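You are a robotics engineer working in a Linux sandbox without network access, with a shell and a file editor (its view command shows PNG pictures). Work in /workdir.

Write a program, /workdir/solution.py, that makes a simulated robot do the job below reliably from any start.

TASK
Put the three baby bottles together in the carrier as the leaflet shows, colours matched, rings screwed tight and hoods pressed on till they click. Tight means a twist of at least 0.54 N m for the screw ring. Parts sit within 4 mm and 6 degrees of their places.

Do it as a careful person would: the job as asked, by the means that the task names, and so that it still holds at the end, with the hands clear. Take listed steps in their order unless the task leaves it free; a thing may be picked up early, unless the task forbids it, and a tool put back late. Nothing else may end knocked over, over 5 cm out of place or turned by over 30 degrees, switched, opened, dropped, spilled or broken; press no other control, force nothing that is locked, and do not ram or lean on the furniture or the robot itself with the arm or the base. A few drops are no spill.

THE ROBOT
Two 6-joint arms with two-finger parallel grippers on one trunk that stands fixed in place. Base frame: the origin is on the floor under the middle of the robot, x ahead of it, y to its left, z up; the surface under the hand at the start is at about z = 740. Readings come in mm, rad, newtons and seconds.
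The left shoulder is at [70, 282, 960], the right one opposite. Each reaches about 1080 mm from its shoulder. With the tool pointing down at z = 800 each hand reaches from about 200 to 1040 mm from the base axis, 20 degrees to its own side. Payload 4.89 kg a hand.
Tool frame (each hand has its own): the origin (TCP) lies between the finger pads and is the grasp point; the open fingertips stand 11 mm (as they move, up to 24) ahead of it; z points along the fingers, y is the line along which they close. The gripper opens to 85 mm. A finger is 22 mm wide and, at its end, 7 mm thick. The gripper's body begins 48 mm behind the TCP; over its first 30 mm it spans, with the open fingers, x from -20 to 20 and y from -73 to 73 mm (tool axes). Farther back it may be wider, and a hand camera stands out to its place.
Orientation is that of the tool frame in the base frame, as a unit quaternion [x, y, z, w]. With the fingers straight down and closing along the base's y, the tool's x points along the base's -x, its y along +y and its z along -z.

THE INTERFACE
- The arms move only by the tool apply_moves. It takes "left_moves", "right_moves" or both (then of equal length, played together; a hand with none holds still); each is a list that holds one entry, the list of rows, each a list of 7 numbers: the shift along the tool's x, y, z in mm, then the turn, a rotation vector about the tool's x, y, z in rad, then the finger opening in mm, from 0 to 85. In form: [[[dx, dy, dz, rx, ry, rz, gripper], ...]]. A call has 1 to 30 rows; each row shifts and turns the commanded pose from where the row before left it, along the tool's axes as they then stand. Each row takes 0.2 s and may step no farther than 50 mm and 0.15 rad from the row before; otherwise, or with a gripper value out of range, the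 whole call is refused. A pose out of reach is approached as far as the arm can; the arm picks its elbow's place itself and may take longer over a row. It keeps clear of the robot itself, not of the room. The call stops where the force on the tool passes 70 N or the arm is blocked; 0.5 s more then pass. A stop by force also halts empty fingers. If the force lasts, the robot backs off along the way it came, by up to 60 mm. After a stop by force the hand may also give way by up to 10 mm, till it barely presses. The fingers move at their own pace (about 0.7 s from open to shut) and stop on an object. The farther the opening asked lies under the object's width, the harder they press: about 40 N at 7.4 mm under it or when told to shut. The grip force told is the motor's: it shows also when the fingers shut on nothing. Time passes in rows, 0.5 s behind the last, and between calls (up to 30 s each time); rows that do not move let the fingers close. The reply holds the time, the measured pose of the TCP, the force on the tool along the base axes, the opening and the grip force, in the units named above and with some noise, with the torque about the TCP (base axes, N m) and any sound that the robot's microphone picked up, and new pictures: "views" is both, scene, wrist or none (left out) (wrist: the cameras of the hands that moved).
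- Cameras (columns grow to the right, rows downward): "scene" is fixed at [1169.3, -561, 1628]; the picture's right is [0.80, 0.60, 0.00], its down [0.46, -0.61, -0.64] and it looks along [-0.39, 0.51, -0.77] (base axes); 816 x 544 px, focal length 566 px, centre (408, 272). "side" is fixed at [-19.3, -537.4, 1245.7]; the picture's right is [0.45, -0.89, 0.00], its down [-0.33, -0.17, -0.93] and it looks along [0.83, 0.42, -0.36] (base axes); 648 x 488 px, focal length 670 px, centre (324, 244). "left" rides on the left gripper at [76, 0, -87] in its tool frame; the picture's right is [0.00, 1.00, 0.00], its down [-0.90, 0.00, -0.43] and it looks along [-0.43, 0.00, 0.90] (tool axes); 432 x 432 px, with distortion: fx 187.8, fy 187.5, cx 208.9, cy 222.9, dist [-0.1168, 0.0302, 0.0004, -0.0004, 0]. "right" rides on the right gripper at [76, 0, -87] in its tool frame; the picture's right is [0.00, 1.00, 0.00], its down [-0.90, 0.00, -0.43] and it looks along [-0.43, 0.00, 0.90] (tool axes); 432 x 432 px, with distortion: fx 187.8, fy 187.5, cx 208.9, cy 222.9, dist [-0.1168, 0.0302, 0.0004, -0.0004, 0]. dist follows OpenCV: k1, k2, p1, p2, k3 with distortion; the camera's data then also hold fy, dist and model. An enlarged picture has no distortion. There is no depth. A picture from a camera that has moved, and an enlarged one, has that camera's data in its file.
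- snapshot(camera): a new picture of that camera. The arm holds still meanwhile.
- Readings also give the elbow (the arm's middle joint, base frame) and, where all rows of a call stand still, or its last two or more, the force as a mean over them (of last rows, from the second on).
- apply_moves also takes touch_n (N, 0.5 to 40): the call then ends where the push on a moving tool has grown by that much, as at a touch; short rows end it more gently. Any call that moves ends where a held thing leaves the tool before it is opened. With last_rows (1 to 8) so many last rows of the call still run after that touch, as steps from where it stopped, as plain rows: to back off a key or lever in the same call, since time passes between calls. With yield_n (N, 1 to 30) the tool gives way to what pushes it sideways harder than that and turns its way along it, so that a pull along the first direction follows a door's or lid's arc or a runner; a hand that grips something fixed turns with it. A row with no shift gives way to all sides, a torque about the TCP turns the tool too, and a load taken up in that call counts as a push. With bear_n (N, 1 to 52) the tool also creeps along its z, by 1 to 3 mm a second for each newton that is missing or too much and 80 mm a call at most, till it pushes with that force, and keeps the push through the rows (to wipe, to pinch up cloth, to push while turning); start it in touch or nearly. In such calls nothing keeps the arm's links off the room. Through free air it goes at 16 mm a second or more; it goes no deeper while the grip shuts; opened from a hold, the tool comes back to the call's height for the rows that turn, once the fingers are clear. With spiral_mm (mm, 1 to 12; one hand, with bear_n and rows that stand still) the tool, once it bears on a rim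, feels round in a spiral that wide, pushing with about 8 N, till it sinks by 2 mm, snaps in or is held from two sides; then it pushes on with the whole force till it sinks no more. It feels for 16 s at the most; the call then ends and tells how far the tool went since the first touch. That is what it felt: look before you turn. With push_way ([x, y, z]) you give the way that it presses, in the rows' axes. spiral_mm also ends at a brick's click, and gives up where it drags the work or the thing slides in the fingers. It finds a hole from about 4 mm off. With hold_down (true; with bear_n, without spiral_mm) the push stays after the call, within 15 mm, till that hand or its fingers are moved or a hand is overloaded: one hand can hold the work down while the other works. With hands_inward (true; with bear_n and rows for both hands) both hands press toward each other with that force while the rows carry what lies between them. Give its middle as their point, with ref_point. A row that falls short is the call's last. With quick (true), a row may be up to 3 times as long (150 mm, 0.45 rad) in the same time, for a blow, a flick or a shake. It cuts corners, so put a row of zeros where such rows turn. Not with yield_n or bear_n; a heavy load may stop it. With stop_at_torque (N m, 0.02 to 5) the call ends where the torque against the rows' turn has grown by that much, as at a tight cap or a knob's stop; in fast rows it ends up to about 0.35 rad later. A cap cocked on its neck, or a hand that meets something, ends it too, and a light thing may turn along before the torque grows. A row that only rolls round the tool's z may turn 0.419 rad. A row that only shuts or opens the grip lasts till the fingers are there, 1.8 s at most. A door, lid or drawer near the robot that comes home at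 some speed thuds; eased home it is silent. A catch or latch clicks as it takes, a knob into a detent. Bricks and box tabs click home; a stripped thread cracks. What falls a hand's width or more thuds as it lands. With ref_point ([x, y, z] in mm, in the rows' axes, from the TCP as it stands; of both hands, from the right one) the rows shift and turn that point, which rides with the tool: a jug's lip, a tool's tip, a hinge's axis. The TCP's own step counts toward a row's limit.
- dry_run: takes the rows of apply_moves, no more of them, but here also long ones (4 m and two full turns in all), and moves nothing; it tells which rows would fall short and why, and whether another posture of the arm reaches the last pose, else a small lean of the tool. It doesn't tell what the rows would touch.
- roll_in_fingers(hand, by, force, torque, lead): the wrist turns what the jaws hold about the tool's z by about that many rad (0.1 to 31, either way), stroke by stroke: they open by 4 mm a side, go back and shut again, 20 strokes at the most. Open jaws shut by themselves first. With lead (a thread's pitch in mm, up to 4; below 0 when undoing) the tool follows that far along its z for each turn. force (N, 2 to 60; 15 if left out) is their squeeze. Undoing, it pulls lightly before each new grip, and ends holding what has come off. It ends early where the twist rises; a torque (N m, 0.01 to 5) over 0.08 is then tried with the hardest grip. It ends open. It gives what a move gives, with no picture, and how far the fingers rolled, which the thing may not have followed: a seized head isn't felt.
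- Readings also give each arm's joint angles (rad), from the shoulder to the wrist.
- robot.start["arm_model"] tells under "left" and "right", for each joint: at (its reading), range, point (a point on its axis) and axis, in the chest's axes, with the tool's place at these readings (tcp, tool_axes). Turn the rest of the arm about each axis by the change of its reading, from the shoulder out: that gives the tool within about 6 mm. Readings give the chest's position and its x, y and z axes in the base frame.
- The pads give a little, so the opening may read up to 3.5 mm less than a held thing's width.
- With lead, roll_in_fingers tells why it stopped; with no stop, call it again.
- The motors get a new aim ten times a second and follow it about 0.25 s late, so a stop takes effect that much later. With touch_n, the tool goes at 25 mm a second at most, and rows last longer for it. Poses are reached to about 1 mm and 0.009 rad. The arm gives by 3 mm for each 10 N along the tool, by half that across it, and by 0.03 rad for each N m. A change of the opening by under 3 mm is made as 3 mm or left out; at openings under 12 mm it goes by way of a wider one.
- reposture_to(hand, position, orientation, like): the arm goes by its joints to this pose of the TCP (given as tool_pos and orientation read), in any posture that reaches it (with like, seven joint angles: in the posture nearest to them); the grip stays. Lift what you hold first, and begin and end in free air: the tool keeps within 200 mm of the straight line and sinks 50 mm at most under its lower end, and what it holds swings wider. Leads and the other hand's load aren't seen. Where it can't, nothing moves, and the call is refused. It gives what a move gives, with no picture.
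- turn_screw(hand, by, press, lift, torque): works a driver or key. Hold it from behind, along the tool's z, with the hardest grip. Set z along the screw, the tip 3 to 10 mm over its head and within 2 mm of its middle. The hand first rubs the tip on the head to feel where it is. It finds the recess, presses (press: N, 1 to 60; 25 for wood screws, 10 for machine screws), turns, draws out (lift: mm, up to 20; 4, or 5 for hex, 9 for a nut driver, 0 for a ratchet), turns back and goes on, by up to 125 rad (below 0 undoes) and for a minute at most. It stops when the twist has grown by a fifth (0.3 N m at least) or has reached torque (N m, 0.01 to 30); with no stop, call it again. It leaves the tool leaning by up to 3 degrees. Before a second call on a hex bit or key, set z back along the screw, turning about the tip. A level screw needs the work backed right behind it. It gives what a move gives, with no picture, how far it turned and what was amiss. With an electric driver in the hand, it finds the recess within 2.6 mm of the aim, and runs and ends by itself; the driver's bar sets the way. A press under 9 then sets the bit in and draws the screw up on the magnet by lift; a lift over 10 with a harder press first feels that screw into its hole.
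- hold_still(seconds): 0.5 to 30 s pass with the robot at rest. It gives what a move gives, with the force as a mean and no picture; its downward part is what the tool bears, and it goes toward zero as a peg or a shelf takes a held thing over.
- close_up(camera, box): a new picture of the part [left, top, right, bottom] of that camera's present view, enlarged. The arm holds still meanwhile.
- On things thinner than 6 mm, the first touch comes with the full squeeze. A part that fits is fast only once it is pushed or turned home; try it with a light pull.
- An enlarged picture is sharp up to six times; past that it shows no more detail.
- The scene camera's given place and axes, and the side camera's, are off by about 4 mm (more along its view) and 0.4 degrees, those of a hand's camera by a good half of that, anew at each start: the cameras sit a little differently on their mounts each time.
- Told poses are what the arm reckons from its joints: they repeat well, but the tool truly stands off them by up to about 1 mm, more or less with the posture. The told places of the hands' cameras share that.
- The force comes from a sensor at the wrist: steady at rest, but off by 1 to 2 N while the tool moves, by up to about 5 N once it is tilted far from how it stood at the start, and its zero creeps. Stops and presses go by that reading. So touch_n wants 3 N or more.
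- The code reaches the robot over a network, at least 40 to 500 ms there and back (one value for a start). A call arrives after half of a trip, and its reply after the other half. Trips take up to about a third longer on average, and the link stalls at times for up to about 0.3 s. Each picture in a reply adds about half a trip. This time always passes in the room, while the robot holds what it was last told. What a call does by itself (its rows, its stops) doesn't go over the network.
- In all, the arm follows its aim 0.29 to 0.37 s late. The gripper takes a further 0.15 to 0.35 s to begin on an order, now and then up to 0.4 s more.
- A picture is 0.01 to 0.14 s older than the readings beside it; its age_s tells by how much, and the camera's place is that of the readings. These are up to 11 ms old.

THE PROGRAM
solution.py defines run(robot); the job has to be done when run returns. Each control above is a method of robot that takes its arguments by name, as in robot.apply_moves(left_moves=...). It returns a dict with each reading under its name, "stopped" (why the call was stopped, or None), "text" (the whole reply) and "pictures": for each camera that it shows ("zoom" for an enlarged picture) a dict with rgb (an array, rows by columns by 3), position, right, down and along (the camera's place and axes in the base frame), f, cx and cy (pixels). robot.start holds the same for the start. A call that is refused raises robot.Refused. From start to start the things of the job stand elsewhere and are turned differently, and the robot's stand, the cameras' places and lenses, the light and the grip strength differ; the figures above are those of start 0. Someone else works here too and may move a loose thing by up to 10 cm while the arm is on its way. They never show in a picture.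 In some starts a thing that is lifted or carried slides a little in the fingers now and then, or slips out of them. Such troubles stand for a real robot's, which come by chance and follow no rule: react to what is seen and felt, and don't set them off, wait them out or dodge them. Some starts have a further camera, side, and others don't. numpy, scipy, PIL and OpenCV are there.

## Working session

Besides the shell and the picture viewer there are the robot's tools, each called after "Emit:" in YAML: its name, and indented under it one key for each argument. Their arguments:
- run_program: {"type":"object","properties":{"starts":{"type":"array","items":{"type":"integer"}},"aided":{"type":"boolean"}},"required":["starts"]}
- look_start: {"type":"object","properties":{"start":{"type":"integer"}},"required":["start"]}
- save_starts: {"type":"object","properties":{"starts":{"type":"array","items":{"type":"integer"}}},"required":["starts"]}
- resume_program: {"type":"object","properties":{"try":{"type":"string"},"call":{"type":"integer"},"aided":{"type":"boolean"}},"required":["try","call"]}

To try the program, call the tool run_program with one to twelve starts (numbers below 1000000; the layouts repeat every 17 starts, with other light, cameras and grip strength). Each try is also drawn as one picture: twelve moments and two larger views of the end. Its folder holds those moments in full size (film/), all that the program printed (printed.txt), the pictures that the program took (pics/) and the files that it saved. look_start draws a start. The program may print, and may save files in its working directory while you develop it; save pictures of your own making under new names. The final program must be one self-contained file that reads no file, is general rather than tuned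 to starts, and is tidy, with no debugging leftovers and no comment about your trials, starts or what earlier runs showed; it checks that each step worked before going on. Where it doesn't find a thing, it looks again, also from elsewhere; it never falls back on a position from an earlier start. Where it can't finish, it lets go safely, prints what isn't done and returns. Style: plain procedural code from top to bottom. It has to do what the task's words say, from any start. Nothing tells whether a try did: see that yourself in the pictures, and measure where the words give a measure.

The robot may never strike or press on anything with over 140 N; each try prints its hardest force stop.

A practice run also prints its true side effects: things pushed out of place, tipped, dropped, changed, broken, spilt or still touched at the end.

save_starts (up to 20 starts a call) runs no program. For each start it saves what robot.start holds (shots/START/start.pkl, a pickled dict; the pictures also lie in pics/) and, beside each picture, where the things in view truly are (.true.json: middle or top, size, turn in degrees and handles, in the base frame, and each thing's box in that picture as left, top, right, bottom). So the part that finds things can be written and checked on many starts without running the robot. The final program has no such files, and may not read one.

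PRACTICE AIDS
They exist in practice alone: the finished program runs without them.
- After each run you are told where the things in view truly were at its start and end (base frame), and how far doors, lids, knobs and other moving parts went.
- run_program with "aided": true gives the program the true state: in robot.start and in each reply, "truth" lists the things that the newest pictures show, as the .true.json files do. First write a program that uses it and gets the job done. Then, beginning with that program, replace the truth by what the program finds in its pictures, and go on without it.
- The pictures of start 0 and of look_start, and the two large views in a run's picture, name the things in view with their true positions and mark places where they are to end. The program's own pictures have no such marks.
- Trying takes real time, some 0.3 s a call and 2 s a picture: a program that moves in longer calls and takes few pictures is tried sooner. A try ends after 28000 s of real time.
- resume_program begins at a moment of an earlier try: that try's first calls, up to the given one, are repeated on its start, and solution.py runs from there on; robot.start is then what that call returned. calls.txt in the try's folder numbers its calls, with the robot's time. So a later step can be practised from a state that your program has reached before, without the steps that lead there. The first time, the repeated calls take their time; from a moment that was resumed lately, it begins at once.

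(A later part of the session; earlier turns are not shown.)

```bash
cd /workdir && cat src/e_job.py
```

```text
# ---------------------------------------------------------------- taking and setting down

def close_on(hand, thing, grip, heading, tilt, hover=55.0):
    """Come down round a thing, checking its place on the way, and shut the fingers on it."""
    kind, name, planned = thing["kind"], name_of(thing), thing["pose"].copy()
    position, axes = grip_pose(grip, planned, heading, tilt)
    state["opening"][hand] = grip["open"]
    move_over(hand, position + UP * hover, axes)
    if not thing["seat"]:
        take_stock(hand)
    if thing["pose"] is None or np.linalg.norm(thing["pose"][:3] - planned[:3]) > 12:
        raise Trouble(f"the {name} has moved")
    seen, support = look_at(hand, thing, thing["pose"], doubt_for(kind, thing["pose"], 15))
    if support < 0.55:
        if not thing["seat"]:
            lose(thing, planned)
        raise Trouble(f"the {name} is not where it was")
    thing["pose"] = seen
    position, axes = grip_pose(grip, seen, heading, tilt)
    if clearances(obstacles(thing), hand_points(grip["open"]) @ axes.T + position).min() < 0.5:
        raise Trouble(f"things have moved round the {name}")
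    touched = feel_down(hand, position, axes)
    pose, support = look_at(hand, thing, seen, doubt_for(kind, seen, 1 if thing["seat"] and tilt else 8))
    shifted = np.linalg.norm(middle_of(kind, pose) - middle_of(kind, seen))
    if (touched and tool_pose(hand)[0][2] > position[2] + 2) or support < 0.5 or shifted > 4 \
            or not grip["width"][0] < set_fingers(hand, grip["shut"]) < grip["width"][1]:
        thing["failed"].append(axes)
        rise(hand, hover, grip["open"])
        if not thing["seat"]:
            lose(thing, seen)
        raise Trouble(f"the fingers did not get hold of the {name}")


def pick_up(hand, thing, goal):
    """Take a loose part with a grip in which it can be set down in the goal's pose."""
    kind, (cost, heading, tilt) = thing["kind"], plan_grip(hand, thing, goal)
    if cost >= NO_WAY:
        raise Trouble(f"there is no room to take the {name_of(thing)}")
    park(OTHER[hand])
    close_on(hand, thing, GRIPS[kind], heading, tilt)
    before = thing["pose"]
    pose, support = fit_pose(grip_view(hand, thing, before), thing, before, doubt_for(kind, before, 5))
    thing.update(tilt=tilt, failed=[], bound_for=None)
    note_in_hand(hand, thing, pose if support > 0.55 else before)


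def ways_to_slide(hand, pose):
    """The changes of its pose that a part between the pads is likely to suffer, the likeliest first."""
    position, axes = tool_pose(hand)
    across, lever = axes[:, 1], pose[:3] - position - 10 * axes[:, 2]
    along = np.cross(across, UP)
    shifts = [np.append(shift, np.zeros(3)) for shift in (0.5 * across, 6 * UP, 1.5 * along)]
    return shifts + [np.append(np.cross(turn, lever), turn * [1, 1, 0]) for turn in (0.12 * across, 0.015 * along)]


def check_load(hand):
    """Feel that the hand still holds its part, and see how, for it may have slid.

    Returns whether its pose in the fingers is known well.  Of the slid parts only a vent shows its lean clearly.
    """
    thing, expected = state["held"][hand], held_pose(hand)
    if reading(hand, "grasp_force") < 1.0:
        lose_load(hand)
    view, ways = grip_view(hand, thing, expected), ways_to_slide(hand, expected)
    still = fit_pose(view, thing, expected, ways[:1], (3, 1.5))
    slid = [fit_pose(view, thing, expected, ways[:count]) for count in (2, len(ways))]
    pose, support = next((fit for fit in [still] + slid if fit[1] > 0.7), still)
    if thing["kind"] == "vent":
        pose, support = slid[-1]
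    if support > 0.4:
        note_in_hand(hand, thing, pose)
    return support > 0.4 and (pose is still[0] or thing["kind"] == "vent")


def setting_pose(hand, goal, heading, above):
    """The tool's pose at which the part in the hand is this far above the goal's pose."""
    thing = state["held"][hand]
    axes = axes_of(goal) @ orientation(heading, thing["tilt"])
    axes = turn_matrix(turn_onto(axes @ thing["in_hand"][1], axes_of(goal)[:, 2])) @ axes
    return goal[:3] + UP * above - axes @ thing["in_hand"][0], axes


def let_go(hand, clear):
    """Open the fingers and draw the hand up.  Returns the pose at which the part was left."""
    thing, pose = state["held"][hand], held_pose(hand)
    thing["pose"], state["held"][hand] = pose, None
    rise(hand, clear, GRIPS[thing["kind"]]["open"])
    return pose


def free_spot(hands, near, needed, keep_clear=()):
    """The nearest bare place in reach of these hands that has room all round, away from the carrier's front."""
    room = cv2.distanceTransform(state["bare"].astype(np.uint8), cv2.DIST_L2, 5) * CELL
    points = np.dstack([GRID, np.full(room.shape, TABLE_Z)])
    room = np.minimum(room, gaps_to(obstacles(), points)[0].min(axis=0) - 15)
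    for pose in (things("carrier")[0]["pose"], *keep_clear):
        for forward in (0, 80, 150):
            front = np.append(placed(np.array([0.0, -forward, 0.0]), pose), pose[3:])
            room = np.minimum(room, side_distance(points, "carrier", front) - 10)
    cost = np.linalg.norm(GRID - near[:2], axis=-1) + 20 * np.maximum(0, needed - room)
    cost += 20 * np.maximum(0, GRID[..., 1] - 350)
    for hand in hands:
        cost += 20 * np.maximum(0, np.linalg.norm(GRID - arm_base(hand)[:2], axis=-1) - 840)
    return np.append(GRID.reshape(-1, 2)[cost.argmin()], TABLE_Z)


def lying_poses(kind, spot):
    return [resting(kind, spot, LEANS[kind][0], heading) for heading in range(0, 360, 45)]


def put_down(hand, goal):
    """Set the part in the hand down on the table in this pose, and see how it has come to rest."""
    thing = state["held"][hand]
    kind, heading = thing["kind"], best_heading(hand, GRIPS[thing["kind"]], goal, thing["tilt"], thing)[1]
    move_over(hand, *setting_pose(hand, goal, heading, 30))
    check_load(hand)
    feel_down(hand, *setting_pose(hand, goal, heading, -4), step=2.5)
    let_go(hand, 55)
    thing["pose"], support = look_at(hand, thing, goal, doubt_for(kind, goal, 10))
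    if support < 0.55:
        lose(thing, goal)


def put_away(hand):
    """Set down on a free place whatever the hand holds."""
    thing = state["held"][hand]
    if thing:
        kind, spot = thing["kind"], free_spot([hand], tool_pose(hand)[0], 60)
        goals = lying_poses(kind, spot) if kind == "vent" or abs(thing["tilt"]) > 60 else [resting(kind, spot)]
        put_down(hand, min(goals, key=lambda goal: best_heading(hand, GRIPS[kind], goal, thing["tilt"], thing)))


def plan_shift(thing, keep_clear=()):
    """(cost, hand, goal) for bringing a part to a free place: upright, or else so laid that it can be stood up."""
    kind, fallen, options = thing["kind"], has_fallen(thing["pose"]), []
    handler = HANDLER[kind]
    for hand in (handler, OTHER[handler]):
        spot = free_spot({hand, handler}, middle_of(kind, thing["pose"]), 60 if fallen else 48, keep_clear)
        standing = resting(kind, spot + UP * READY[kind])
        cost = NO_WAY if kind == "vent" else plan_grip(hand, thing, standing)[0]
        options.append((cost, hand, standing))
        for goal in lying_poses(kind, spot) if fallen and cost >= NO_WAY else []:
            follow_up = plan_grip(handler, dict(thing, pose=goal, failed=[]), standing)[0]
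            options.append((plan_grip(hand, thing, goal)[0] + follow_up, hand, goal))
        if min(option[0] for option in options) < NO_WAY:
            break
    return min(options, key=lambda option: option[0])


def set_aside(thing, keep_clear=()):
    """Bring a loose part to a free place.  Returns whether there was a way to."""
    cost, hand, goal = plan_shift(thing, keep_clear)
    if cost < NO_WAY:
        pick_up(hand, thing, goal)
        put_down(hand, goal)
    return cost < NO_WAY


def make_room(place, apart_from=None):
    """Set aside the nearest loose part to a place that can be set aside."""
    def distance(thing):
        return np.inf if thing["pose"] is None else np.linalg.norm((middle_of(thing["kind"], thing["pose"]) - place)[:2])

    for thing in sorted(loose_parts(), key=distance):
        if thing is not apart_from and distance(thing) < 170 and set_aside(thing):
            return
    raise Trouble("no room can be made for the hand")


def persist(step, *arguments, attempts=6):
    """Do a step, trying again as long as it runs into trouble and attempts are left."""
    for left in reversed(range(attempts)):
        try:
            return step(*arguments)
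        except Trouble as trouble:
            if not left:
                raise
            print(f"Trying again: {trouble}.")


# ---------------------------------------------------------------- the carrier

def well_place(pose, along):
    return placed(np.array([along, 0.0, SEATED["bottle"]]), pose)


def out_of_reach(pose):
    """By how much the farthest well lies beyond where both hands can work at it."""
    return max(np.linalg.norm((well_place(pose, along) - arm_base(hand))[:2]) - limit
               for hand, limit in WELL_REACH.items() for along in (-WELL_PITCH, WELL_PITCH))


def plan_carrier():
    """The best pose within reach to slide the carrier to, and the loose parts that are in its way."""
    start = things("carrier")[0]["pose"]
    parts = [thing for thing in loose_parts() if thing["pose"] is not None and thing["kind"] != "vent"]
    spots = np.array([middle_of(thing["kind"], thing["pose"]) for thing in parts])
    radii = np.array([BULK[thing["kind"]][0][0] for thing in parts])
    floor = state["bare"] | (side_distance(GRID, "carrier", start) < 25)
    for spot in spots:
        floor |= side_distance(GRID, "part", spot) < 50
    room = cv2.distanceTransform(floor.astype(np.uint8), cv2.DIST_L2, 5) * CELL
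    options = []
    for dx, dy, turn in product(range(-180, 41, 10), range(-100, 101, 10), range(-24, 25, 4)):
        goal = start + upright(dx, dy, 0, turn)
        if out_of_reach(goal) > 0 or abs(np.degrees(goal[5]) + 90) > 22:
            continue
        way = np.linspace(start, goal, 6)[1:]
        rim = np.array([placed(MESHES["carrier"][1], pose)[:, :2] for pose in way])
        if sample(room, ((rim - GRID[0, 0]) / CELL)[..., ::-1]).min() < 10:
            continue
        gaps = np.array([side_distance(spots, "carrier", pose) - radii for pose in way])
        blocking = (gaps.min(axis=0) < 7) | (gaps[-1] < 18)
        cost = 0.3 * np.hypot(dx, dy) + 0.4 * abs(turn) + 0.3 * abs(np.degrees(goal[5]) + 90)
        cost += np.sum(np.where(blocking, 60, np.maximum(0, 40 - gaps[-1])))
        options.append((cost, goal, [thing for thing, hit in zip(parts, blocking) if hit]))
    if not options:
        raise Trouble("there is no room for the carrier within reach")
    return min(options, key=lambda option: option[0])[1:]


def wall_grip(pose, height):
    """The tool's pose across the front wall of the carrier's middle well."""
    return placed(np.array([0.0, -34.5, height]), pose), orientation(np.degrees(pose[5]) + 180)


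def draw_carrier_near():
    """Slide the empty carrier to where both hands reach all of its wells."""
    carrier = things("carrier")[0]
    for hand in PARKED:
        put_away(hand)
    account_for()
    park("left")
    find_carrier("right")
    if out_of_reach(carrier["pose"]) < 6:
        return
    goal, in_the_way = plan_carrier()
    for thing in in_the_way:
        if thing["pose"] is None or not set_aside(thing, np.linspace(carrier["pose"], goal, 3)):
            raise Trouble(f"the {name_of(thing)} cannot be taken out of the carrier's way")
    park("left")
    state["opening"]["right"] = 32
    move_over("right", *wall_grip(carrier["pose"], 110))
    take_stock("right")
    refit_carrier("right")
    goal, in_the_way = plan_carrier()
    if in_the_way:
        raise Trouble("something is in the carrier's way")
    touched = feel_down("right", *wall_grip(carrier["pose"], 38))
    support = fit_pose(wide_view("right"), carrier, carrier["pose"], (3, 3, 0, 0, 0, 0.02), (6, 3, 2))[1]
    if not touched and support > 0.45 and 11 < set_fingers("right", 3) < 20:
        if not travel("right", wall_grip(carrier["pose"], 41), wall_grip(goal, 41), pace=0.35):
            feel_down("right", *wall_grip(goal, 37.5), step=1.5)
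            note_carrier(goal)
    rise("right", 70, 32)
    find_carrier("right")
    if out_of_reach(carrier["pose"]) > 8:
        raise Trouble("the carrier is not yet within reach")


# ---------------------------------------------------------------- the bottles

def seat_of(kind, colour):
    """Where the foot of this part of the bottle belongs."""
    if kind == "bottle":
        return upright(*well_place(things("carrier")[0]["pose"], state["wells"][colour]))
    return upright(*things("bottle", colour)[0]["pose"][:2], TABLE_Z + SEATED[kind])


def built_in(kind, colour):
    return [thing for thing in things(kind) if thing["seat"] == colour]


def note_dropped_in():
    """A vent that has dropped into an empty bottle is where it belongs."""
    for vent, bottle in product(things("vent"), things("bottle")):
        if vent["pose"] is not None and bottle["seat"] and not built_in("vent", bottle["seat"]):
            if np.linalg.norm(vent["pose"][:3] - seat_of("vent", bottle["seat"])[:3]) < 8:
                vent["seat"] = bottle["seat"]


def fetch(kind, colour):
    """Take this bottle's part, or the handiest of like ones, once it is found, upright and has room round it."""
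    hand, seat = HANDLER[kind], seat_of(kind, colour)
    for _ in range(6):
        group = things(kind, colour) or [thing for thing in things(kind) if not thing["seat"]]
        account_for(group)
        note_dropped_in()
        if built_in(kind, colour):
            return
        options = [(plan_grip(hand, t, seat)[0], t) for t in group if t["pose"] is not None and not t["seat"]]
        if not options:
            raise Trouble(f"the {name_of(group[0])} cannot be found")
        cost, thing = min(options, key=lambda option: option[0])
        if cost < NO_WAY and (kind == "vent" or not has_fallen(thing["pose"])):
            return pick_up(hand, thing, seat)
        if min(best_heading(hand, GRIPS[kind], seat, tilt, thing)[0] for tilt in GRIPS[kind]["tilts"]) >= NO_WAY:
            make_room(seat[:3])
        elif not set_aside(thing):
            make_room(middle_of(kind, thing["pose"]), thing)
    raise Trouble(f"the {name_of(thing)} cannot be got hold of")


def fit_part(kind, colour):
    """Bring a part to its seat on the bottle of this colour, push it home and check that it sits there."""
    hand = HANDLER[kind]
    thing = state["held"][hand]
    put_away(OTHER[hand])
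    if not (thing and thing["kind"] == kind and thing["bound_for"] == colour):
        put_away(hand)
        fetch(kind, colour)
        thing = state["held"][hand]
        if not thing:
            return
    thing["bound_for"], seat = colour, seat_of(kind, colour)
    heading = best_heading(hand, GRIPS[kind], seat, thing["tilt"], thing)[1]
    beside, above = gaps_to(obstacles(), seat[:3])
    hover = 12 - above[beside < 1].min()
    move_over(hand, *setting_pose(hand, seat, heading, hover))
    if not check_load(hand):
        put_away(hand)
        raise Trouble(f"the {name_of(thing)} sat askew in the fingers")
    if kind == "bottle":
        refit_carrier(hand)
    else:
        refit_bottle(hand, colour)
    seat = seat_of(kind, colour)
    if not feel_down(hand, *setting_pose(hand, seat, heading, SLACK[kind] + 3)):
        feel_down(hand, *setting_pose(hand, seat, heading, -1.5), step=1.5)
    if held_pose(hand)[2] > seat[2] + SLACK[kind]:
        rise(hand, seat[2] + hover - held_pose(hand)[2])
        raise Trouble(f"the {name_of(thing)} did not go down onto its seat")
    if kind == "teat":
        set_fingers(hand, TEAT_EASED)
        feel_down(hand, *setting_pose(hand, seat, heading, -1.5), step=1.5)
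    if kind == "ring":
        play(hand, twisted(tool_pose(hand), seat[:3], np.radians(70), 0.12), **bear_down(hand, 8))
    if kind == "hood":
        state["heard"] = ""
        play(hand, [tool_pose(hand)] * 9, **bear_down(hand, 30))
        thing["clicked"] = "snap" in state["heard"]
    left_at = let_go(hand, max(hover, 55))
    expected = upright(*seat[:2], max(left_at[2], seat[2]) if kind == "ring" else seat[2])
    pose, support = look_at(hand, thing, expected, (5, 5, 0, 0, 0, 0))
    if not thing["clicked"] and (support < 0.5 or np.linalg.norm(pose[:2] - seat[:2]) > 4):
        lose(thing, left_at)
        raise Trouble(f"the {name_of(thing)} does not sit in its place")
    thing["pose"], thing["seat"] = pose if kind == "bottle" else expected, colour


def screw_tight(ring, heading):
    """Turn the ring stroke by stroke about a heading of the right hand.  Returns the twist that it bore."""
    grip, stroke = GRIPS["ring"], np.radians(90)
    zero, snug, torque = reading("right", "ft_torque")[2], False, 0.0
    close_on("right", ring, grip, heading + 48, 0)
    for _ in range(9):
        centre, first, turned = ring["pose"][:3], tool_pose("right")[1], 0.0
        while turned < stroke - 0.05 and torque < TIGHT:
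            if snug:
                poses = twisted(tool_pose("right"), centre, min(0.07, (TIGHT + 0.15 - torque) / 4), 0.04)
                play("right", poses + poses[-1:] * 2)
                torque = reading("right", "ft_torque")[2] - zero
            else:
                snug = play("right", twisted(tool_pose("right"), centre, stroke, 0.1), stop_at_torque=0.25)
            now = np.linalg.norm(Rotation.from_matrix(first.T @ tool_pose("right")[1]).as_rotvec())
            turned = max(now, turned + 0.02) if snug else stroke
        ring["pose"][2] = max(centre[2] - THREAD_PITCH * turned / (2 * np.pi), TABLE_Z + SEATED["ring"])
        if torque >= TIGHT:
            break
        state["opening"]["right"] = 58
        start = tool_pose("right")
        play("right", [start] * 2 + leg(start, grip_pose(grip, ring["pose"], heading + 48, 0)))
        set_fingers("right", grip["shut"] - 3)
    rise("right", 70, grip["open"])
    return torque


def tighten(colour):
    """Hold the bottle with the left hand and screw its ring tight with the right one."""
    bottle, ring, grip = things("bottle", colour)[0], things("ring", colour)[0], GRIPS["body"]
    for hand in PARKED:
        put_away(hand)
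    account_for()
    across = np.degrees(things("carrier")[0]["pose"][5]) + 90
    cost, heading = best_heading("left", grip, bottle["pose"], 58, bottle, across + np.arange(-18, 19, 6))
    if cost >= NO_WAY:
        make_room(bottle["pose"][:3] - 90 * unit(across))
        raise Trouble(f"there was no room to hold the {colour} bottle")
    park("right")
    position, axes = grip_pose(grip, bottle["pose"], heading, 58)
    state["opening"]["left"] = grip["open"]
    move_over("left", position + UP * 115, axes)
    refit_bottle("left", colour)
    close_on("left", bottle, grip, heading, 58, hover=115.0)
    try:
        ring["pose"][:2] = bottle["pose"][:2]
        position, axes = grip_pose(GRIPS["ring"], ring["pose"], heading + 48, 0)
        move_over("right", position + UP * 100 + unit(heading - 90) * 100, axes)
        torque = screw_tight(ring, heading)
    finally:
        set_fingers("left", grip["open"])
        park("right")
        rise("left", 115)
    if torque < TIGHT:
        raise Trouble(f"the {colour} ring does not come tight")


def put_hood_on(colour):
    """Fit the hood; if it has not clicked in the hand, press on it from above with the shut fingers."""
    hood = things("hood", colour)[0]
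    if not hood["seat"]:
        fit_part("hood", colour)
    if hood["clicked"]:
        return
    top = hood["pose"][:3] + UP * (BULK["hood"][0][1] + 24)
    axes = orientation(best_heading("right", GRIPS["hood"], hood["pose"], 0, hood)[1])
    move_over("right", top + UP * 40, axes)
    refit_bottle("right", colour)
    set_fingers("right", 0)
    state["heard"] = ""
    if feel_down("right", np.append(hood["pose"][:2], top[2] - 4), axes, step=3):
        play("right", [tool_pose("right")] * 11, **bear_down("right", 50))
    rise("right", 50)
    hood["clicked"] = "snap" in state["heard"]
    if not hood["clicked"]:
        raise Trouble(f"the {colour} hood does not click")


# ---------------------------------------------------------------- the job

def survey(hand):
    """Calibrate a hand's camera and find the parts on its side."""
    def unseen():
        return [thing for thing in loose_parts() if thing["pose"] is None and HANDLER[thing["kind"]] == hand]

    calibrate(hand)
    look_around(hand, unseen)
    for thing in unseen():
        lose(thing, PARKED[hand])
    park(hand)


def clear_away(hand):
    put_away(hand)
    if reading(hand, "grasp_force") > 1.0:
        rise(hand, 115, 70)
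    park(hand)


def do_job():
    """Do each step for all three bottles, in the leaflet's order.  Returns what is left undone."""
    try:
        for hand in PARKED:
            persist(survey, hand, attempts=2)
        state["things"] += [dict(vent, kind="rack", pose=vent["pose"].copy())
                            for vent in things("vent") if vent["pose"] is not None]
        persist(draw_carrier_near)
    except Trouble as trouble:
        return [f"none of the bottles is put together, because {trouble}"]
    from_right = sorted(COLOURS, key=state["wells"].get, reverse=True)
    steps = [("standing it in the carrier", partial(fit_part, "bottle"), from_right),
             ("putting in its vent", partial(fit_part, "vent"), from_right),
             ("putting on its teat", partial(fit_part, "teat"), from_right),
             ("putting on its ring", partial(fit_part, "ring"), from_right[::-1]),
             ("tightening its ring", tighten, from_right),
             ("pressing on its hood", put_hood_on, from_right[::-1])]
    undone = {}
    for name, step, colours in steps:
        for colour in [colour for colour in colours if colour not in undone]:
            try:
                persist(step, colour)
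            except Trouble as trouble:
                undone[colour] = f"the {colour} bottle from {name} on, because {trouble}"
    return list(undone.values())


def run(robot):
    parts = [(kind, colour) for kind in ("bottle", "ring", "hood") for colour in COLOURS]
    parts += [("teat", "latex"), ("vent", "green")] * 3 + [("carrier", "white")]
    state.update(robot=robot, reply=dict(robot.start), heard="", gains={}, wide={}, wells={},
                 mount={hand: np.zeros(6) for hand in PARKED}, opening=dict.fromkeys(PARKED, 85.0),
                 held=dict.fromkeys(PARKED), bare=np.zeros(GRID.shape[:2], bool),
                 things=[dict(kind=kind, colour=colour, pose=None, lost_at=None, given_up=False, failed=[],
                              bound_for=None, seat=None, clicked=False) for kind, colour in parts])
    undone = do_job()
    for hand in PARKED:
        try:
            persist(clear_away, hand, attempts=3)
        except Trouble as trouble:
            undone.append(f"drawing back the {hand} hand, because {trouble}")
    print("\n".join(f"Not done: {what}." for what in undone) or "All three bottles are put together.")
```

```bash
cd /workdir && cat src/d_plan.py
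```

```text
# ---------------------------------------------------------------- reach and clearance

def arm_base(hand):
    return np.array(state["robot"].start["arm_model"][hand]["point"][0]) + state["reply"]["chest position"]


def outward(hand, position):
    """The heading from the arm's base to a place."""
    out = position[:3] - arm_base(hand)
    return np.degrees(np.arctan2(out[1], out[0]))


def posture(hand, position, axes):
    """With the tool at this pose: how much reach is left, how far the wrist is rolled, and where its joints are."""
    base, wrist = arm_base(hand), position - 242 * axes[:, 2]
    aside = np.degrees(np.arcsin(min(1.0, 134 / np.linalg.norm((wrist - base)[:2]))))
    normal = unit(outward(hand, wrist) + (aside if hand == "left" else -aside) + 90)
    link = np.cross(axes[:, 2], normal)
    knee = wrist - 100 * link / np.linalg.norm(link)
    forearm_end = knee - normal * ((knee - base) @ normal)
    spare = min(817 - np.linalg.norm(forearm_end - base), WRIST_MAX_Y - wrist[1])
    return spare, np.degrees(np.arctan2(-link @ axes[:, 1], -link @ axes[:, 0])), np.array([wrist, knee, forearm_end])


def hand_points(gap):
    """Points all through the hand, in the tool frame."""
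    points = []
    for box in hand_boxes(gap):
        spans = [np.linspace(a, b, int((b - a) / (14 if b - a < 75 else 26)) + 2)
                 for a, b in zip(box.min(axis=0), box.max(axis=0))]
        points.append(np.stack(np.meshgrid(*spans), -1).reshape(-1, 3))
    return np.vstack(points)


def arm_points(hand, points, position, axes):
    """The hand's points and the undersides of the wrist's joints, with the tool at this pose."""
    underside = np.array([45 * unit(angle) - 45 * UP for angle in range(0, 360, 45)] + [-60 * UP])
    joints = posture(hand, position, axes)[2]
    return np.vstack([points @ axes.T + position, (joints[:, None] + underside).reshape(-1, 3)])


def side_distance(points, kind, pose):
    """Level distance of points from a part's foot, or from the carrier's rectangle."""
    if kind == "carrier":
        return np.linalg.norm(np.maximum(abs(in_carrier_frame(points, pose)) - CARRIER_HALF, 0), axis=-1)
    return np.linalg.norm(points[..., :2] - pose[:2], axis=-1)


def columns(kind, pose):
    """Upright cylinders (place, radius, top) that cover a thing."""
    if lean_of(pose) < 8:
        return [(pose, radius, pose[2] + top) for radius, top in BULK[kind]]
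    lean, found = np.radians(lean_of(pose)), []
    for height in np.linspace(10, BULK[kind][-1][1] - 10, 4):
        radius, place = next(r for r, top in BULK[kind] if top > height - 8), placed(UP * height, pose)
        found.append((place, radius + 2, place[2] + radius * np.sin(lean) + 10 * abs(np.cos(lean))))
    return found


def obstacles(apart_from=None):
    return [(thing["kind"], *column) for thing in state["things"]
            if thing["pose"] is not None and thing is not apart_from
            for column in columns(thing["kind"], thing["pose"])]


def gaps_to(found, points):
    """For each obstacle: how far the points are beside it, and how far above it."""
    beside = [side_distance(points, kind, place) - radius for kind, place, radius, _ in found]
    above = [points[..., 2] - top for _, _, _, top in found]
    return np.reshape(beside, (-1, *points.shape[:-1])), np.reshape(above, (-1, *points.shape[:-1]))


def clearances(found, points):
    """How far the points stay from each obstacle, and from the table."""
    return np.append(np.maximum(*gaps_to(found, points)).min(axis=1), points[:, 2].min() - TABLE_Z)


def grip_pose(grip, pose, heading, tilt):
    """The tool's pose when it holds a part that has this pose; heading and tilt count in the part's frame."""
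    axes, angle = axes_of(pose) @ orientation(heading, tilt), np.radians(tilt)
    point = placed(UP * (grip["above"] + grip["beyond"] * np.cos(angle) + 11 * abs(np.sin(angle))), pose)
    fingertips = point[2] - abs(axes[2]) @ [11, grip["open"] / 2 + 8, grip["beyond"]]
    return point - grip["depth"] * axes[:, 2] + UP * np.clip(TABLE_Z + 3.5 - fingertips, 0, 6), axes


def best_heading(hand, grip, pose, tilt, thing, headings=None):
    """(cost, heading) of the roomiest way to hold a thing when it has this pose."""
    if headings is None:
        headings = np.arange(-180, 180, 6) if has_fallen(pose) else outward(hand, pose) + np.arange(-90, 91, 6)
    points, found, options = hand_points(grip["open"]), obstacles(thing), [(2 * NO_WAY, 0.0)]
    for heading in headings:
        position, axes = grip_pose(grip, pose, heading, tilt)
        slant = np.degrees(np.arccos(np.clip(-axes[2, 2], -1, 1)))
        if slant > 66 or abs(axes[2, 1]) > 0.45:
            continue
        spare, roll, _ = posture(hand, np.append(position[:2], max(position[2], CARRY_Z)), axes)
        clear = clearances(found, arm_points(hand, points, position, axes))
        cost = 0.3 * np.sum(np.maximum(0, 14 - clear) ** 2) + 0.03 * max(0, 40 - spare) ** 2
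        cost += 0.1 * abs(roll) + 0.3 * slant + 60 * abs(axes[2, 1])
        cost += 60 * sum(np.trace(axes.T @ failed) > 2.8 for failed in thing["failed"])
        options.append((min(cost, NO_WAY / 4) + NO_WAY * (spare < 6 or abs(roll) > 160 or clear.min() < 1.5), heading))
    return min(options)


def plan_grip(hand, thing, goal):
    """(cost, heading, tilt) for taking a thing so that it can be set down in the goal's pose."""
    grip, options = GRIPS[thing["kind"]], []
    if has_fallen(goal):
        tilts = (135, -135) if lean_of(thing["pose"]) > 140 else (90, -90, 120, -120)
    else:
        tilts = range(30, 56, 5) if has_fallen(thing["pose"]) else grip["tilts"]
    for tilt in tilts:
        cost, heading = best_heading(hand, grip, thing["pose"], tilt, thing)
        options.append((cost + best_heading(hand, grip, goal, tilt, thing)[0], heading, tilt))
    return min(options)


def held_pose(hand):
    """The pose of what the hand holds."""
    (position, axes), (foot, axis) = tool_pose(hand), state["held"][hand]["in_hand"]
    return np.append(position + axes @ foot, turn_onto(UP, axes @ axis))


def note_in_hand(hand, thing, pose):
    position, axes = tool_pose(hand)
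    thing["in_hand"] = axes.T @ (pose[:3] - position), axes.T @ axes_of(pose)[:, 2]
    thing["pose"], state["held"][hand] = None, thing


def safe_height(hand, position, axes):
    """How high the tool must be for the hand and its load to pass over everything on the way to a pose."""
    origin, first = tool_pose(hand)
    points, thing = hand_points(state["opening"][hand]), state["held"][hand]
    if thing:
        radius, length = BULK[thing["kind"]][0][0], BULK[thing["kind"]][-1][1]
        hull = np.array([radius * unit(angle) + UP * z for angle in range(0, 360, 45) for z in (0, length / 2, length)])
        points = np.vstack([points, (placed(hull, held_pose(hand)) - origin) @ first])
    turn, found, height = Rotation.from_matrix(first.T @ axes).as_rotvec(), obstacles(), 0.0
    for share in np.linspace(0, 1, int(np.linalg.norm(position - origin) / 20 + np.linalg.norm(turn) * 6) + 2):
        spot = np.append(origin[:2] + share * (position - origin)[:2], TABLE_Z)
        cloud = arm_points(hand, points, spot, first @ turn_matrix(share * turn))
        beside, above = gaps_to(found, cloud)
        height = max(height, TABLE_Z + 11 - np.min(above[beside < 18], initial=cloud[:, 2].min() - TABLE_Z - 9))
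    return height


def pass_over(hand, position, axes):
    """Go up as far as is needed, across, and down to a pose."""
    origin, first = tool_pose(hand)
    height = safe_height(hand, position, axes)
    goals = [(np.append(origin[:2], height), first)] if height > origin[2] + 2 else []
    goals += [(np.append(position[:2], height), axes)] if height > position[2] + 2 else []
    stopped = travel(hand, *goals, (position, axes), pace=0.8 if state["held"][hand] else 1.0)
    if stopped and state["held"][hand] and reading(hand, "grasp_force") < 1.0:
        lose_load(hand)
    if stopped:
        raise Trouble(f"the {hand} hand was stopped on its way")
    if np.linalg.norm(tool_pose(hand)[0] - position) > 6 or np.trace(tool_pose(hand)[1].T @ axes) < 2.99:
        raise Trouble(f"the {hand} hand fell short of its goal")


def move_over(hand, position, axes):
    """Go to a pose by a way that leads over everything and does not roll the wrist past its stop."""
    origin, first = tool_pose(hand)
    rolls = [posture(hand, *pose)[1] for pose in [(origin, first)] + leg((origin, first), (position, axes))]
    if abs(np.unwrap(rolls, period=360)).max() > 166:
        halfway = np.append((origin + position)[:2] / 2, max(origin[2], position[2], CARRY_Z))
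        pass_over(hand, halfway, orientation(outward(hand, halfway) + (rolls[0] + rolls[-1]) / 2))
    pass_over(hand, position, axes)


def park(hand):
    if np.linalg.norm(tool_pose(hand)[0] - PARKED[hand]) > 10:
        move_over(hand, PARKED[hand], orientation(0))


# ---------------------------------------------------------------- finding things

def things(kind, colour=None):
    return [thing for thing in state["things"] if thing["kind"] == kind and colour in (None, thing["colour"])]


def name_of(thing):
    return f"{thing['colour']} {thing['kind']}"


def loose_parts():
    """The parts that are neither built in nor held."""
    return [thing for thing in state["things"] if thing["kind"] in HANDLER and not thing["seat"]
            and all(thing is not load for load in state["held"].values())]


def lose(thing, near):
    """Note that a part has to be looked for, and that it may be any way up."""
    thing["pose"], thing["lost_at"] = None, near[:3].copy()


def lose_load(hand):
    thing = state["held"][hand]
    lose(thing, held_pose(hand))
    state["held"][hand] = None
    rise(hand, 10, GRIPS[thing["kind"]]["open"])
    raise Trouble(f"the {name_of(thing)} slipped out of the fingers")


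def wide_view(hand):
    picture = call("snapshot", camera=hand)["pictures"][hand]
    state["wide"][hand] = make_view(hand, picture, tool_pose(hand), reading(hand, "finger_gap"))
    return state["wide"][hand]


def close_view(hand, kind, pose):
    """An enlarged picture of the place where a part has this pose."""
    wide, tool = state["wide"][hand], tool_pose(hand)
    carried = tool[1] @ wide["tool"][1].T
    now = dict(wide, position=tool[0] + carried @ (wide["position"] - wide["tool"][0]), axes=carried @ wide["axes"])
    radius = 58.0 if shape_of(kind, pose) == "whole vent" else 42.0
    pixels = project(now, middle_of(kind, pose) + radius * np.vstack([now["axes"].T, -now["axes"].T]))
    size = np.array(wide["hidden"].shape[::-1])
    centre, half = np.clip(pixels.mean(axis=0), 0, size), max(np.ptp(pixels, axis=0).max() / 2, 16)
    box = np.clip([centre - half, centre + half], 0, size).astype(int).ravel().tolist()
    picture = call("close_up", camera=hand, box=box)["pictures"]["zoom"]
    return make_view(hand, picture, tool, reading(hand, "finger_gap"))


def without(view, parts):
    """The view with the patches that these (kind, pose) parts cover left out of account."""
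    hidden = view["hidden"].copy()
    for kind, pose in parts:
        if pose is not None and (middle_of(kind, pose) - view["position"]) @ view["axes"][:, 2] > 50:
            hidden |= cv2.dilate(outline(view, kind, pose)[2], np.ones((7, 7), np.uint8))
    return dict(view, hidden=hidden)


def look_alikes(thing):
    """(kind, pose) of the other parts that have this one's colour."""
    return [(other["kind"], other["pose"]) for other in state["things"]
            if other is not thing and other["colour"] == thing["colour"] and other["kind"] in HANDLER]


def view_of(hand, thing, pose):
    """A close view of a thing, without other things that are in the hand or have its colour."""
    load = state["held"][hand]
    in_hand = [(load["kind"], held_pose(hand))] if load and load is not thing else []
    return without(close_view(hand, thing["kind"], pose), in_hand + look_alikes(thing))


def look_at(hand, thing, pose, doubt):
    """Fit a thing near a pose in a new close view.  Returns its pose and the support for it."""
    return fit_pose(view_of(hand, thing, pose), thing, pose, doubt)


def grip_view(hand, thing, pose):
    """A close view of the part between the fingers, in which a soft part's outline is squeezed as the part is."""
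    view, across, kind = view_of(hand, thing, pose), tool_pose(hand)[1][:, 1], thing["kind"]
    squeeze = np.clip(1 - reading(hand, "finger_gap") / SOFT_WIDTH[kind], 0, 0.36) if kind in SOFT_WIDTH else 0.0
    return dict(view, axes=(np.eye(3) - squeeze * np.outer(across, across)) @ view["axes"])


def looks_hollow(view, kind, pose):
    """Whether the middle of the part's top is dark, as a ring's is and a hood's is not.  None if it is hidden."""
    value = view["hsv"][..., 2]
    top = project(view, placed(np.array([6 * unit(a) + UP * PROFILES[kind][-1][0] for a in range(0, 360, 40)]), pose))
    if sample(view["hidden"], top, outside=1.0).mean() > 0.3:
        return None
    return np.median(sample(value, top)) < 0.58 * np.percentile(value[outline(view, kind, pose)[2] > 0], 80)


def is_gone(view, thing):
    """Whether bare table shows where a part is thought to be."""
    sight = middle_of(thing["kind"], thing["pose"]) - view["position"]
    if sight @ view["axes"][:, 2] < 0.7 * np.linalg.norm(sight) or np.linalg.norm(sight) > 400:
        return False
    inside = outline(view, thing["kind"], thing["pose"])[2]
    if thing["kind"] == "bottle":
        fill_hull(inside, project(view, placed(MESHES["bottle"], thing["pose"])))
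    return np.sum(colour_mask(view, "table")[inside > view["hidden"]]) > 0.6 * np.sum(inside) > 10


def note_standing(hand, view, group, recheck):
    """Note where like parts stand ready in a wide picture.  Returns the close views that it took of them."""
    kind, sightings = group[0]["kind"], []
    view, floor = without(view, [other for other in look_alikes(group[0]) if other[0] != kind]), TABLE_Z + READY[kind]

    def unlikeness(thing, pose):
        if thing["pose"] is None:
            return 30.0
        return min(np.linalg.norm(thing["pose"][:2] - pose[:2]), 31.0 if thing["colour"] in COLOURS else np.inf)

    for pixel in patches(view, group[0]["colour"], middle_of(kind, upright(0, 0, floor))[2], 100):
        pose, support = fit_patch(view, group[0], pixel, floor)
        thing = min(group, key=lambda t: unlikeness(t, pose))
        if support < 0.45 or not (0 if recheck else 8) <= unlikeness(thing, pose) <= 31:
            continue
        close = close_view(hand, kind, pose)
        fitted, support = fit_pose(close, thing, pose, (15, 15, 2 * recheck, 0, 0, 0))
        if support > 0.75 and (kind not in ("ring", "hood") or looks_hollow(close, kind, fitted) == (kind == "ring")):
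            thing["pose"] = upright(*fitted[:2], floor)
            sightings.append((thing, close, find_edges(close, thing, fitted, 1.5), fitted))
    return sightings


def ways_to_rest(view, kind, pixel):
    """The (floor, lean, heading) in which a lost part could make the patch at this pixel."""
    carrier = things("carrier")[0]["pose"]

    def over_carrier(height):
        spot = point_at_height(view, pixel, TABLE_Z + height)
        return carrier is not None and side_distance(spot, "carrier", carrier) < 15

    top = BULK["carrier"][0][1]
    fallen = [(lean, heading) for lean in LEANS[kind] for heading in range(0, 360, 30 if lean < 180 else 360)]
    ways = [(READY[kind], 0, 0)] + [(0, *way) for way in fallen]
    if over_carrier(top + 25):
        ways += [(top, 0, 0)] + [(top, *way) for way in fallen]
    if over_carrier(SEATED[kind] + middle_of(kind, np.zeros(6))[2]):
        ways += [(SEATED[kind] + 3, 0, 0)] + list(product([SEATED[kind]], (18, 36), range(0, 360, 60)))
    return [(TABLE_Z + floor, lean, heading) for floor, lean, heading in ways]


def note_lost(hand, view, thing):
    """Look for a lost part, any way up, among the patches of its colour that no other part accounts for."""
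    kind, view, found = thing["kind"], without(view, look_alikes(thing)), []

    def merit(fit):
        return fit[1] - body_missing(view, kind, fit[0]) - 0.04 * (doubt_for(kind, fit[0], 1)[2] > 0)

    for pixel in patches(view, thing["colour"], TABLE_Z + 30, 250):
        fits = [fit_patch(view, thing, pixel, *way) for way in ways_to_rest(view, kind, pixel)]
        fits = sorted(fits, key=merit, reverse=True)[:7]
        if fits[0][1] > 0.45:
            close = view_of(hand, thing, fits[0][0])
            found += [fit_pose(close, thing, pose, doubt_for(kind, pose, 8)) for pose, _ in fits]
    if found and max(map(merit, found)) > 0.66:
        thing["pose"], thing["lost_at"] = max(found, key=merit)[0], None


def take_stock(hand, recheck=False):
    """Bring the places of the loose parts and of the bare table up to date, from a wide picture.

    Returns the close views that it took of standing parts; with recheck, also of known ones.
    """
    view, groups, odd = wide_view(hand), {}, [thing for thing in state["things"] if thing["seat"]]
    state["bare"] |= ground_map(view, colour_mask(view, "table"), TABLE_Z) > 0.5
    for thing in loose_parts():
        if thing["pose"] is not None and not recheck and is_gone(view, thing):
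            lose(thing, thing["pose"])
        if thing["pose"] is not None and doubt_for(thing["kind"], thing["pose"], 1)[2]:
            odd.append(thing)
        elif thing["lost_at"] is None:
            groups.setdefault(name_of(thing), []).append(thing)
    plain = without(view, [(thing["kind"], thing["pose"]) for thing in odd])
    sightings = [seen for group in groups.values() for seen in note_standing(hand, plain, group, recheck)]
    for thing in loose_parts():
        if thing["lost_at"] is not None:
            note_lost(hand, view, thing)
    return sightings


def go_to_look(hand, x, y, heading, tilt, height=LOOK_Z):
    """Bring the camera to a vantage, with empty fingers opened out of its way."""
    if not state["held"][hand]:
        state["opening"][hand] = 85
    move_over(hand, np.array([x, y, height]), orientation(heading, tilt))


def calibrate(hand):
    """Work out how the camera sits on the hand, from the same parts seen at three headings."""
    sightings = []
    for vantage in VANTAGES[hand][:3]:
        go_to_look(hand, *vantage, LOOK_Z - 20)
        sightings += take_stock(hand, recheck=True)
    sightings = [(thing, view, edges) for thing, view, edges, pose in sightings if edges and thing["kind"] != "vent"
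                 and thing["pose"] is not None and np.linalg.norm(pose[:2] - thing["pose"][:2]) < 15]
    seen = list({id(thing): thing for thing, _, _ in sightings}.values())
    if len(sightings) < len(seen) + 3:
        raise Trouble(f"the {hand} camera sees too little to be calibrated")
    doubt = np.repeat([2.5, 0.004], 3)

    def poses(numbers):
        return {id(t): t["pose"] + upright(*shift, 0) for t, shift in zip(seen, numbers[6:].reshape(-1, 2))}

    def residuals(numbers):
        now = poses(numbers)
        misfit = [edge_misfit(remounted(view, numbers[:6] * doubt), edges, now[id(thing)])
                  for thing, view, edges in sightings]
        return np.append(softened(np.concatenate(misfit), 0.6), numbers[:6])

    best = least_squares(residuals, np.zeros(6 + 2 * len(seen)), method="lm").x
    state["mount"][hand], fitted = best[:6] * doubt, poses(best)
    for thing in seen:
        thing["pose"] = fitted[id(thing)]


def look_around(hand, wanted):
    """Look from one vantage after another, the most promising first, while wanted() lists things."""
    vantages = list(VANTAGES[hand])
    while vantages and wanted():
        near = next((t["lost_at"] for t in wanted() if t["lost_at"] is not None), tool_pose(hand)[0])
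        vantage = min(vantages, key=lambda v: np.hypot(v[0] - near[0], v[1] - near[1]))
        vantages.remove(vantage)
        go_to_look(hand, *vantage)
        take_stock(hand)


def account_for(needed=()):
    """Look for the parts that have gone astray, first with the camera on their side and then with the other.

    A part that was not found before is looked for again only if it is among the needed ones.
    """
    def wanted():
        return [thing for thing in loose_parts() if thing["pose"] is None
                and (not thing["given_up"] or any(thing is part for part in needed))]

    for hand in sorted(PARKED, key=lambda hand: all(HANDLER[thing["kind"]] != hand for thing in wanted())):
        if wanted():
            park(OTHER[hand])
            look_around(hand, wanted)
    for thing in wanted():
        thing["given_up"] = True


def note_carrier(pose):
    """Give the carrier a new pose, and with it everything that stands in it."""
    carrier = things("carrier")[0]
    for thing in state["things"]:
        if thing["seat"]:
            thing["pose"][:2] = placed(np.append(in_carrier_frame(thing["pose"], carrier["pose"]), 0), pose)[:2]
    carrier["pose"] = pose


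def read_tags(view, pose):
    """Note which well has which colour, if all three tags on the carrier's front can be read."""
    wells = {}
    for along in (-WELL_PITCH, 0.0, WELL_PITCH):
        patch = np.array([(along + dx, -CARRIER_HALF[1], 17 + dz) for dx in (-10, 0, 10) for dz in (-3, 0, 3)])
        for colour in COLOURS:
            if sample(colour_mask(view, colour), project(view, placed(patch, pose))).mean() > 0.5:
                wells[colour] = along
    if len(set(wells.values())) == 3:
        state["wells"] = wells


def find_carrier(hand):
    """Find the carrier and its tags, looking from its front."""
    side = 1 if hand == "left" else -1
    for x, y, heading in ((680, -70, 0), (650, 0, -20), (740, -140, -10), (780, -70, -30), (620, -70, 0)):
        go_to_look(hand, x, y, heading * side, 15)
        support, pose = detect_carrier(wide_view(hand))
        if support > 0.6:
            note_carrier(pose)
            if not state["wells"]:
                read_tags(state["wide"][hand], pose)
        if not state["held"][hand]:
            take_stock(hand)
        if support > 0.6 and state["wells"]:
            return
    raise Trouble("the carrier or its colour tags cannot be seen")


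def refit_carrier(hand):
    """Measure the carrier from where the hand is; if it is not where it stood, look for it."""
    carrier = things("carrier")[0]
    pose, support = fit_pose(wide_view(hand), carrier, carrier["pose"], (15, 15, 0, 0, 0, 0.1), (12, 6, 3, 2))
    if support < 0.5:
        find_carrier(hand)
        raise Trouble("the carrier was not where it had stood")
    note_carrier(pose)


def refit_bottle(hand, colour):
    """Measure a bottle that stands in the carrier; if it is not where it stood, look for the carrier."""
    bottle = things("bottle", colour)[0]
    pose, support = look_at(hand, bottle, bottle["pose"], (15, 15, 0, 0, 0, 0))
    if support < 0.55:
        find_carrier(hand)
        raise Trouble(f"the {colour} bottle was not where it had stood")
    shift = pose[:2] - bottle["pose"][:2]
    for thing in state["things"]:
        if thing["seat"] == colour:
            thing["pose"][:2] += shift
```

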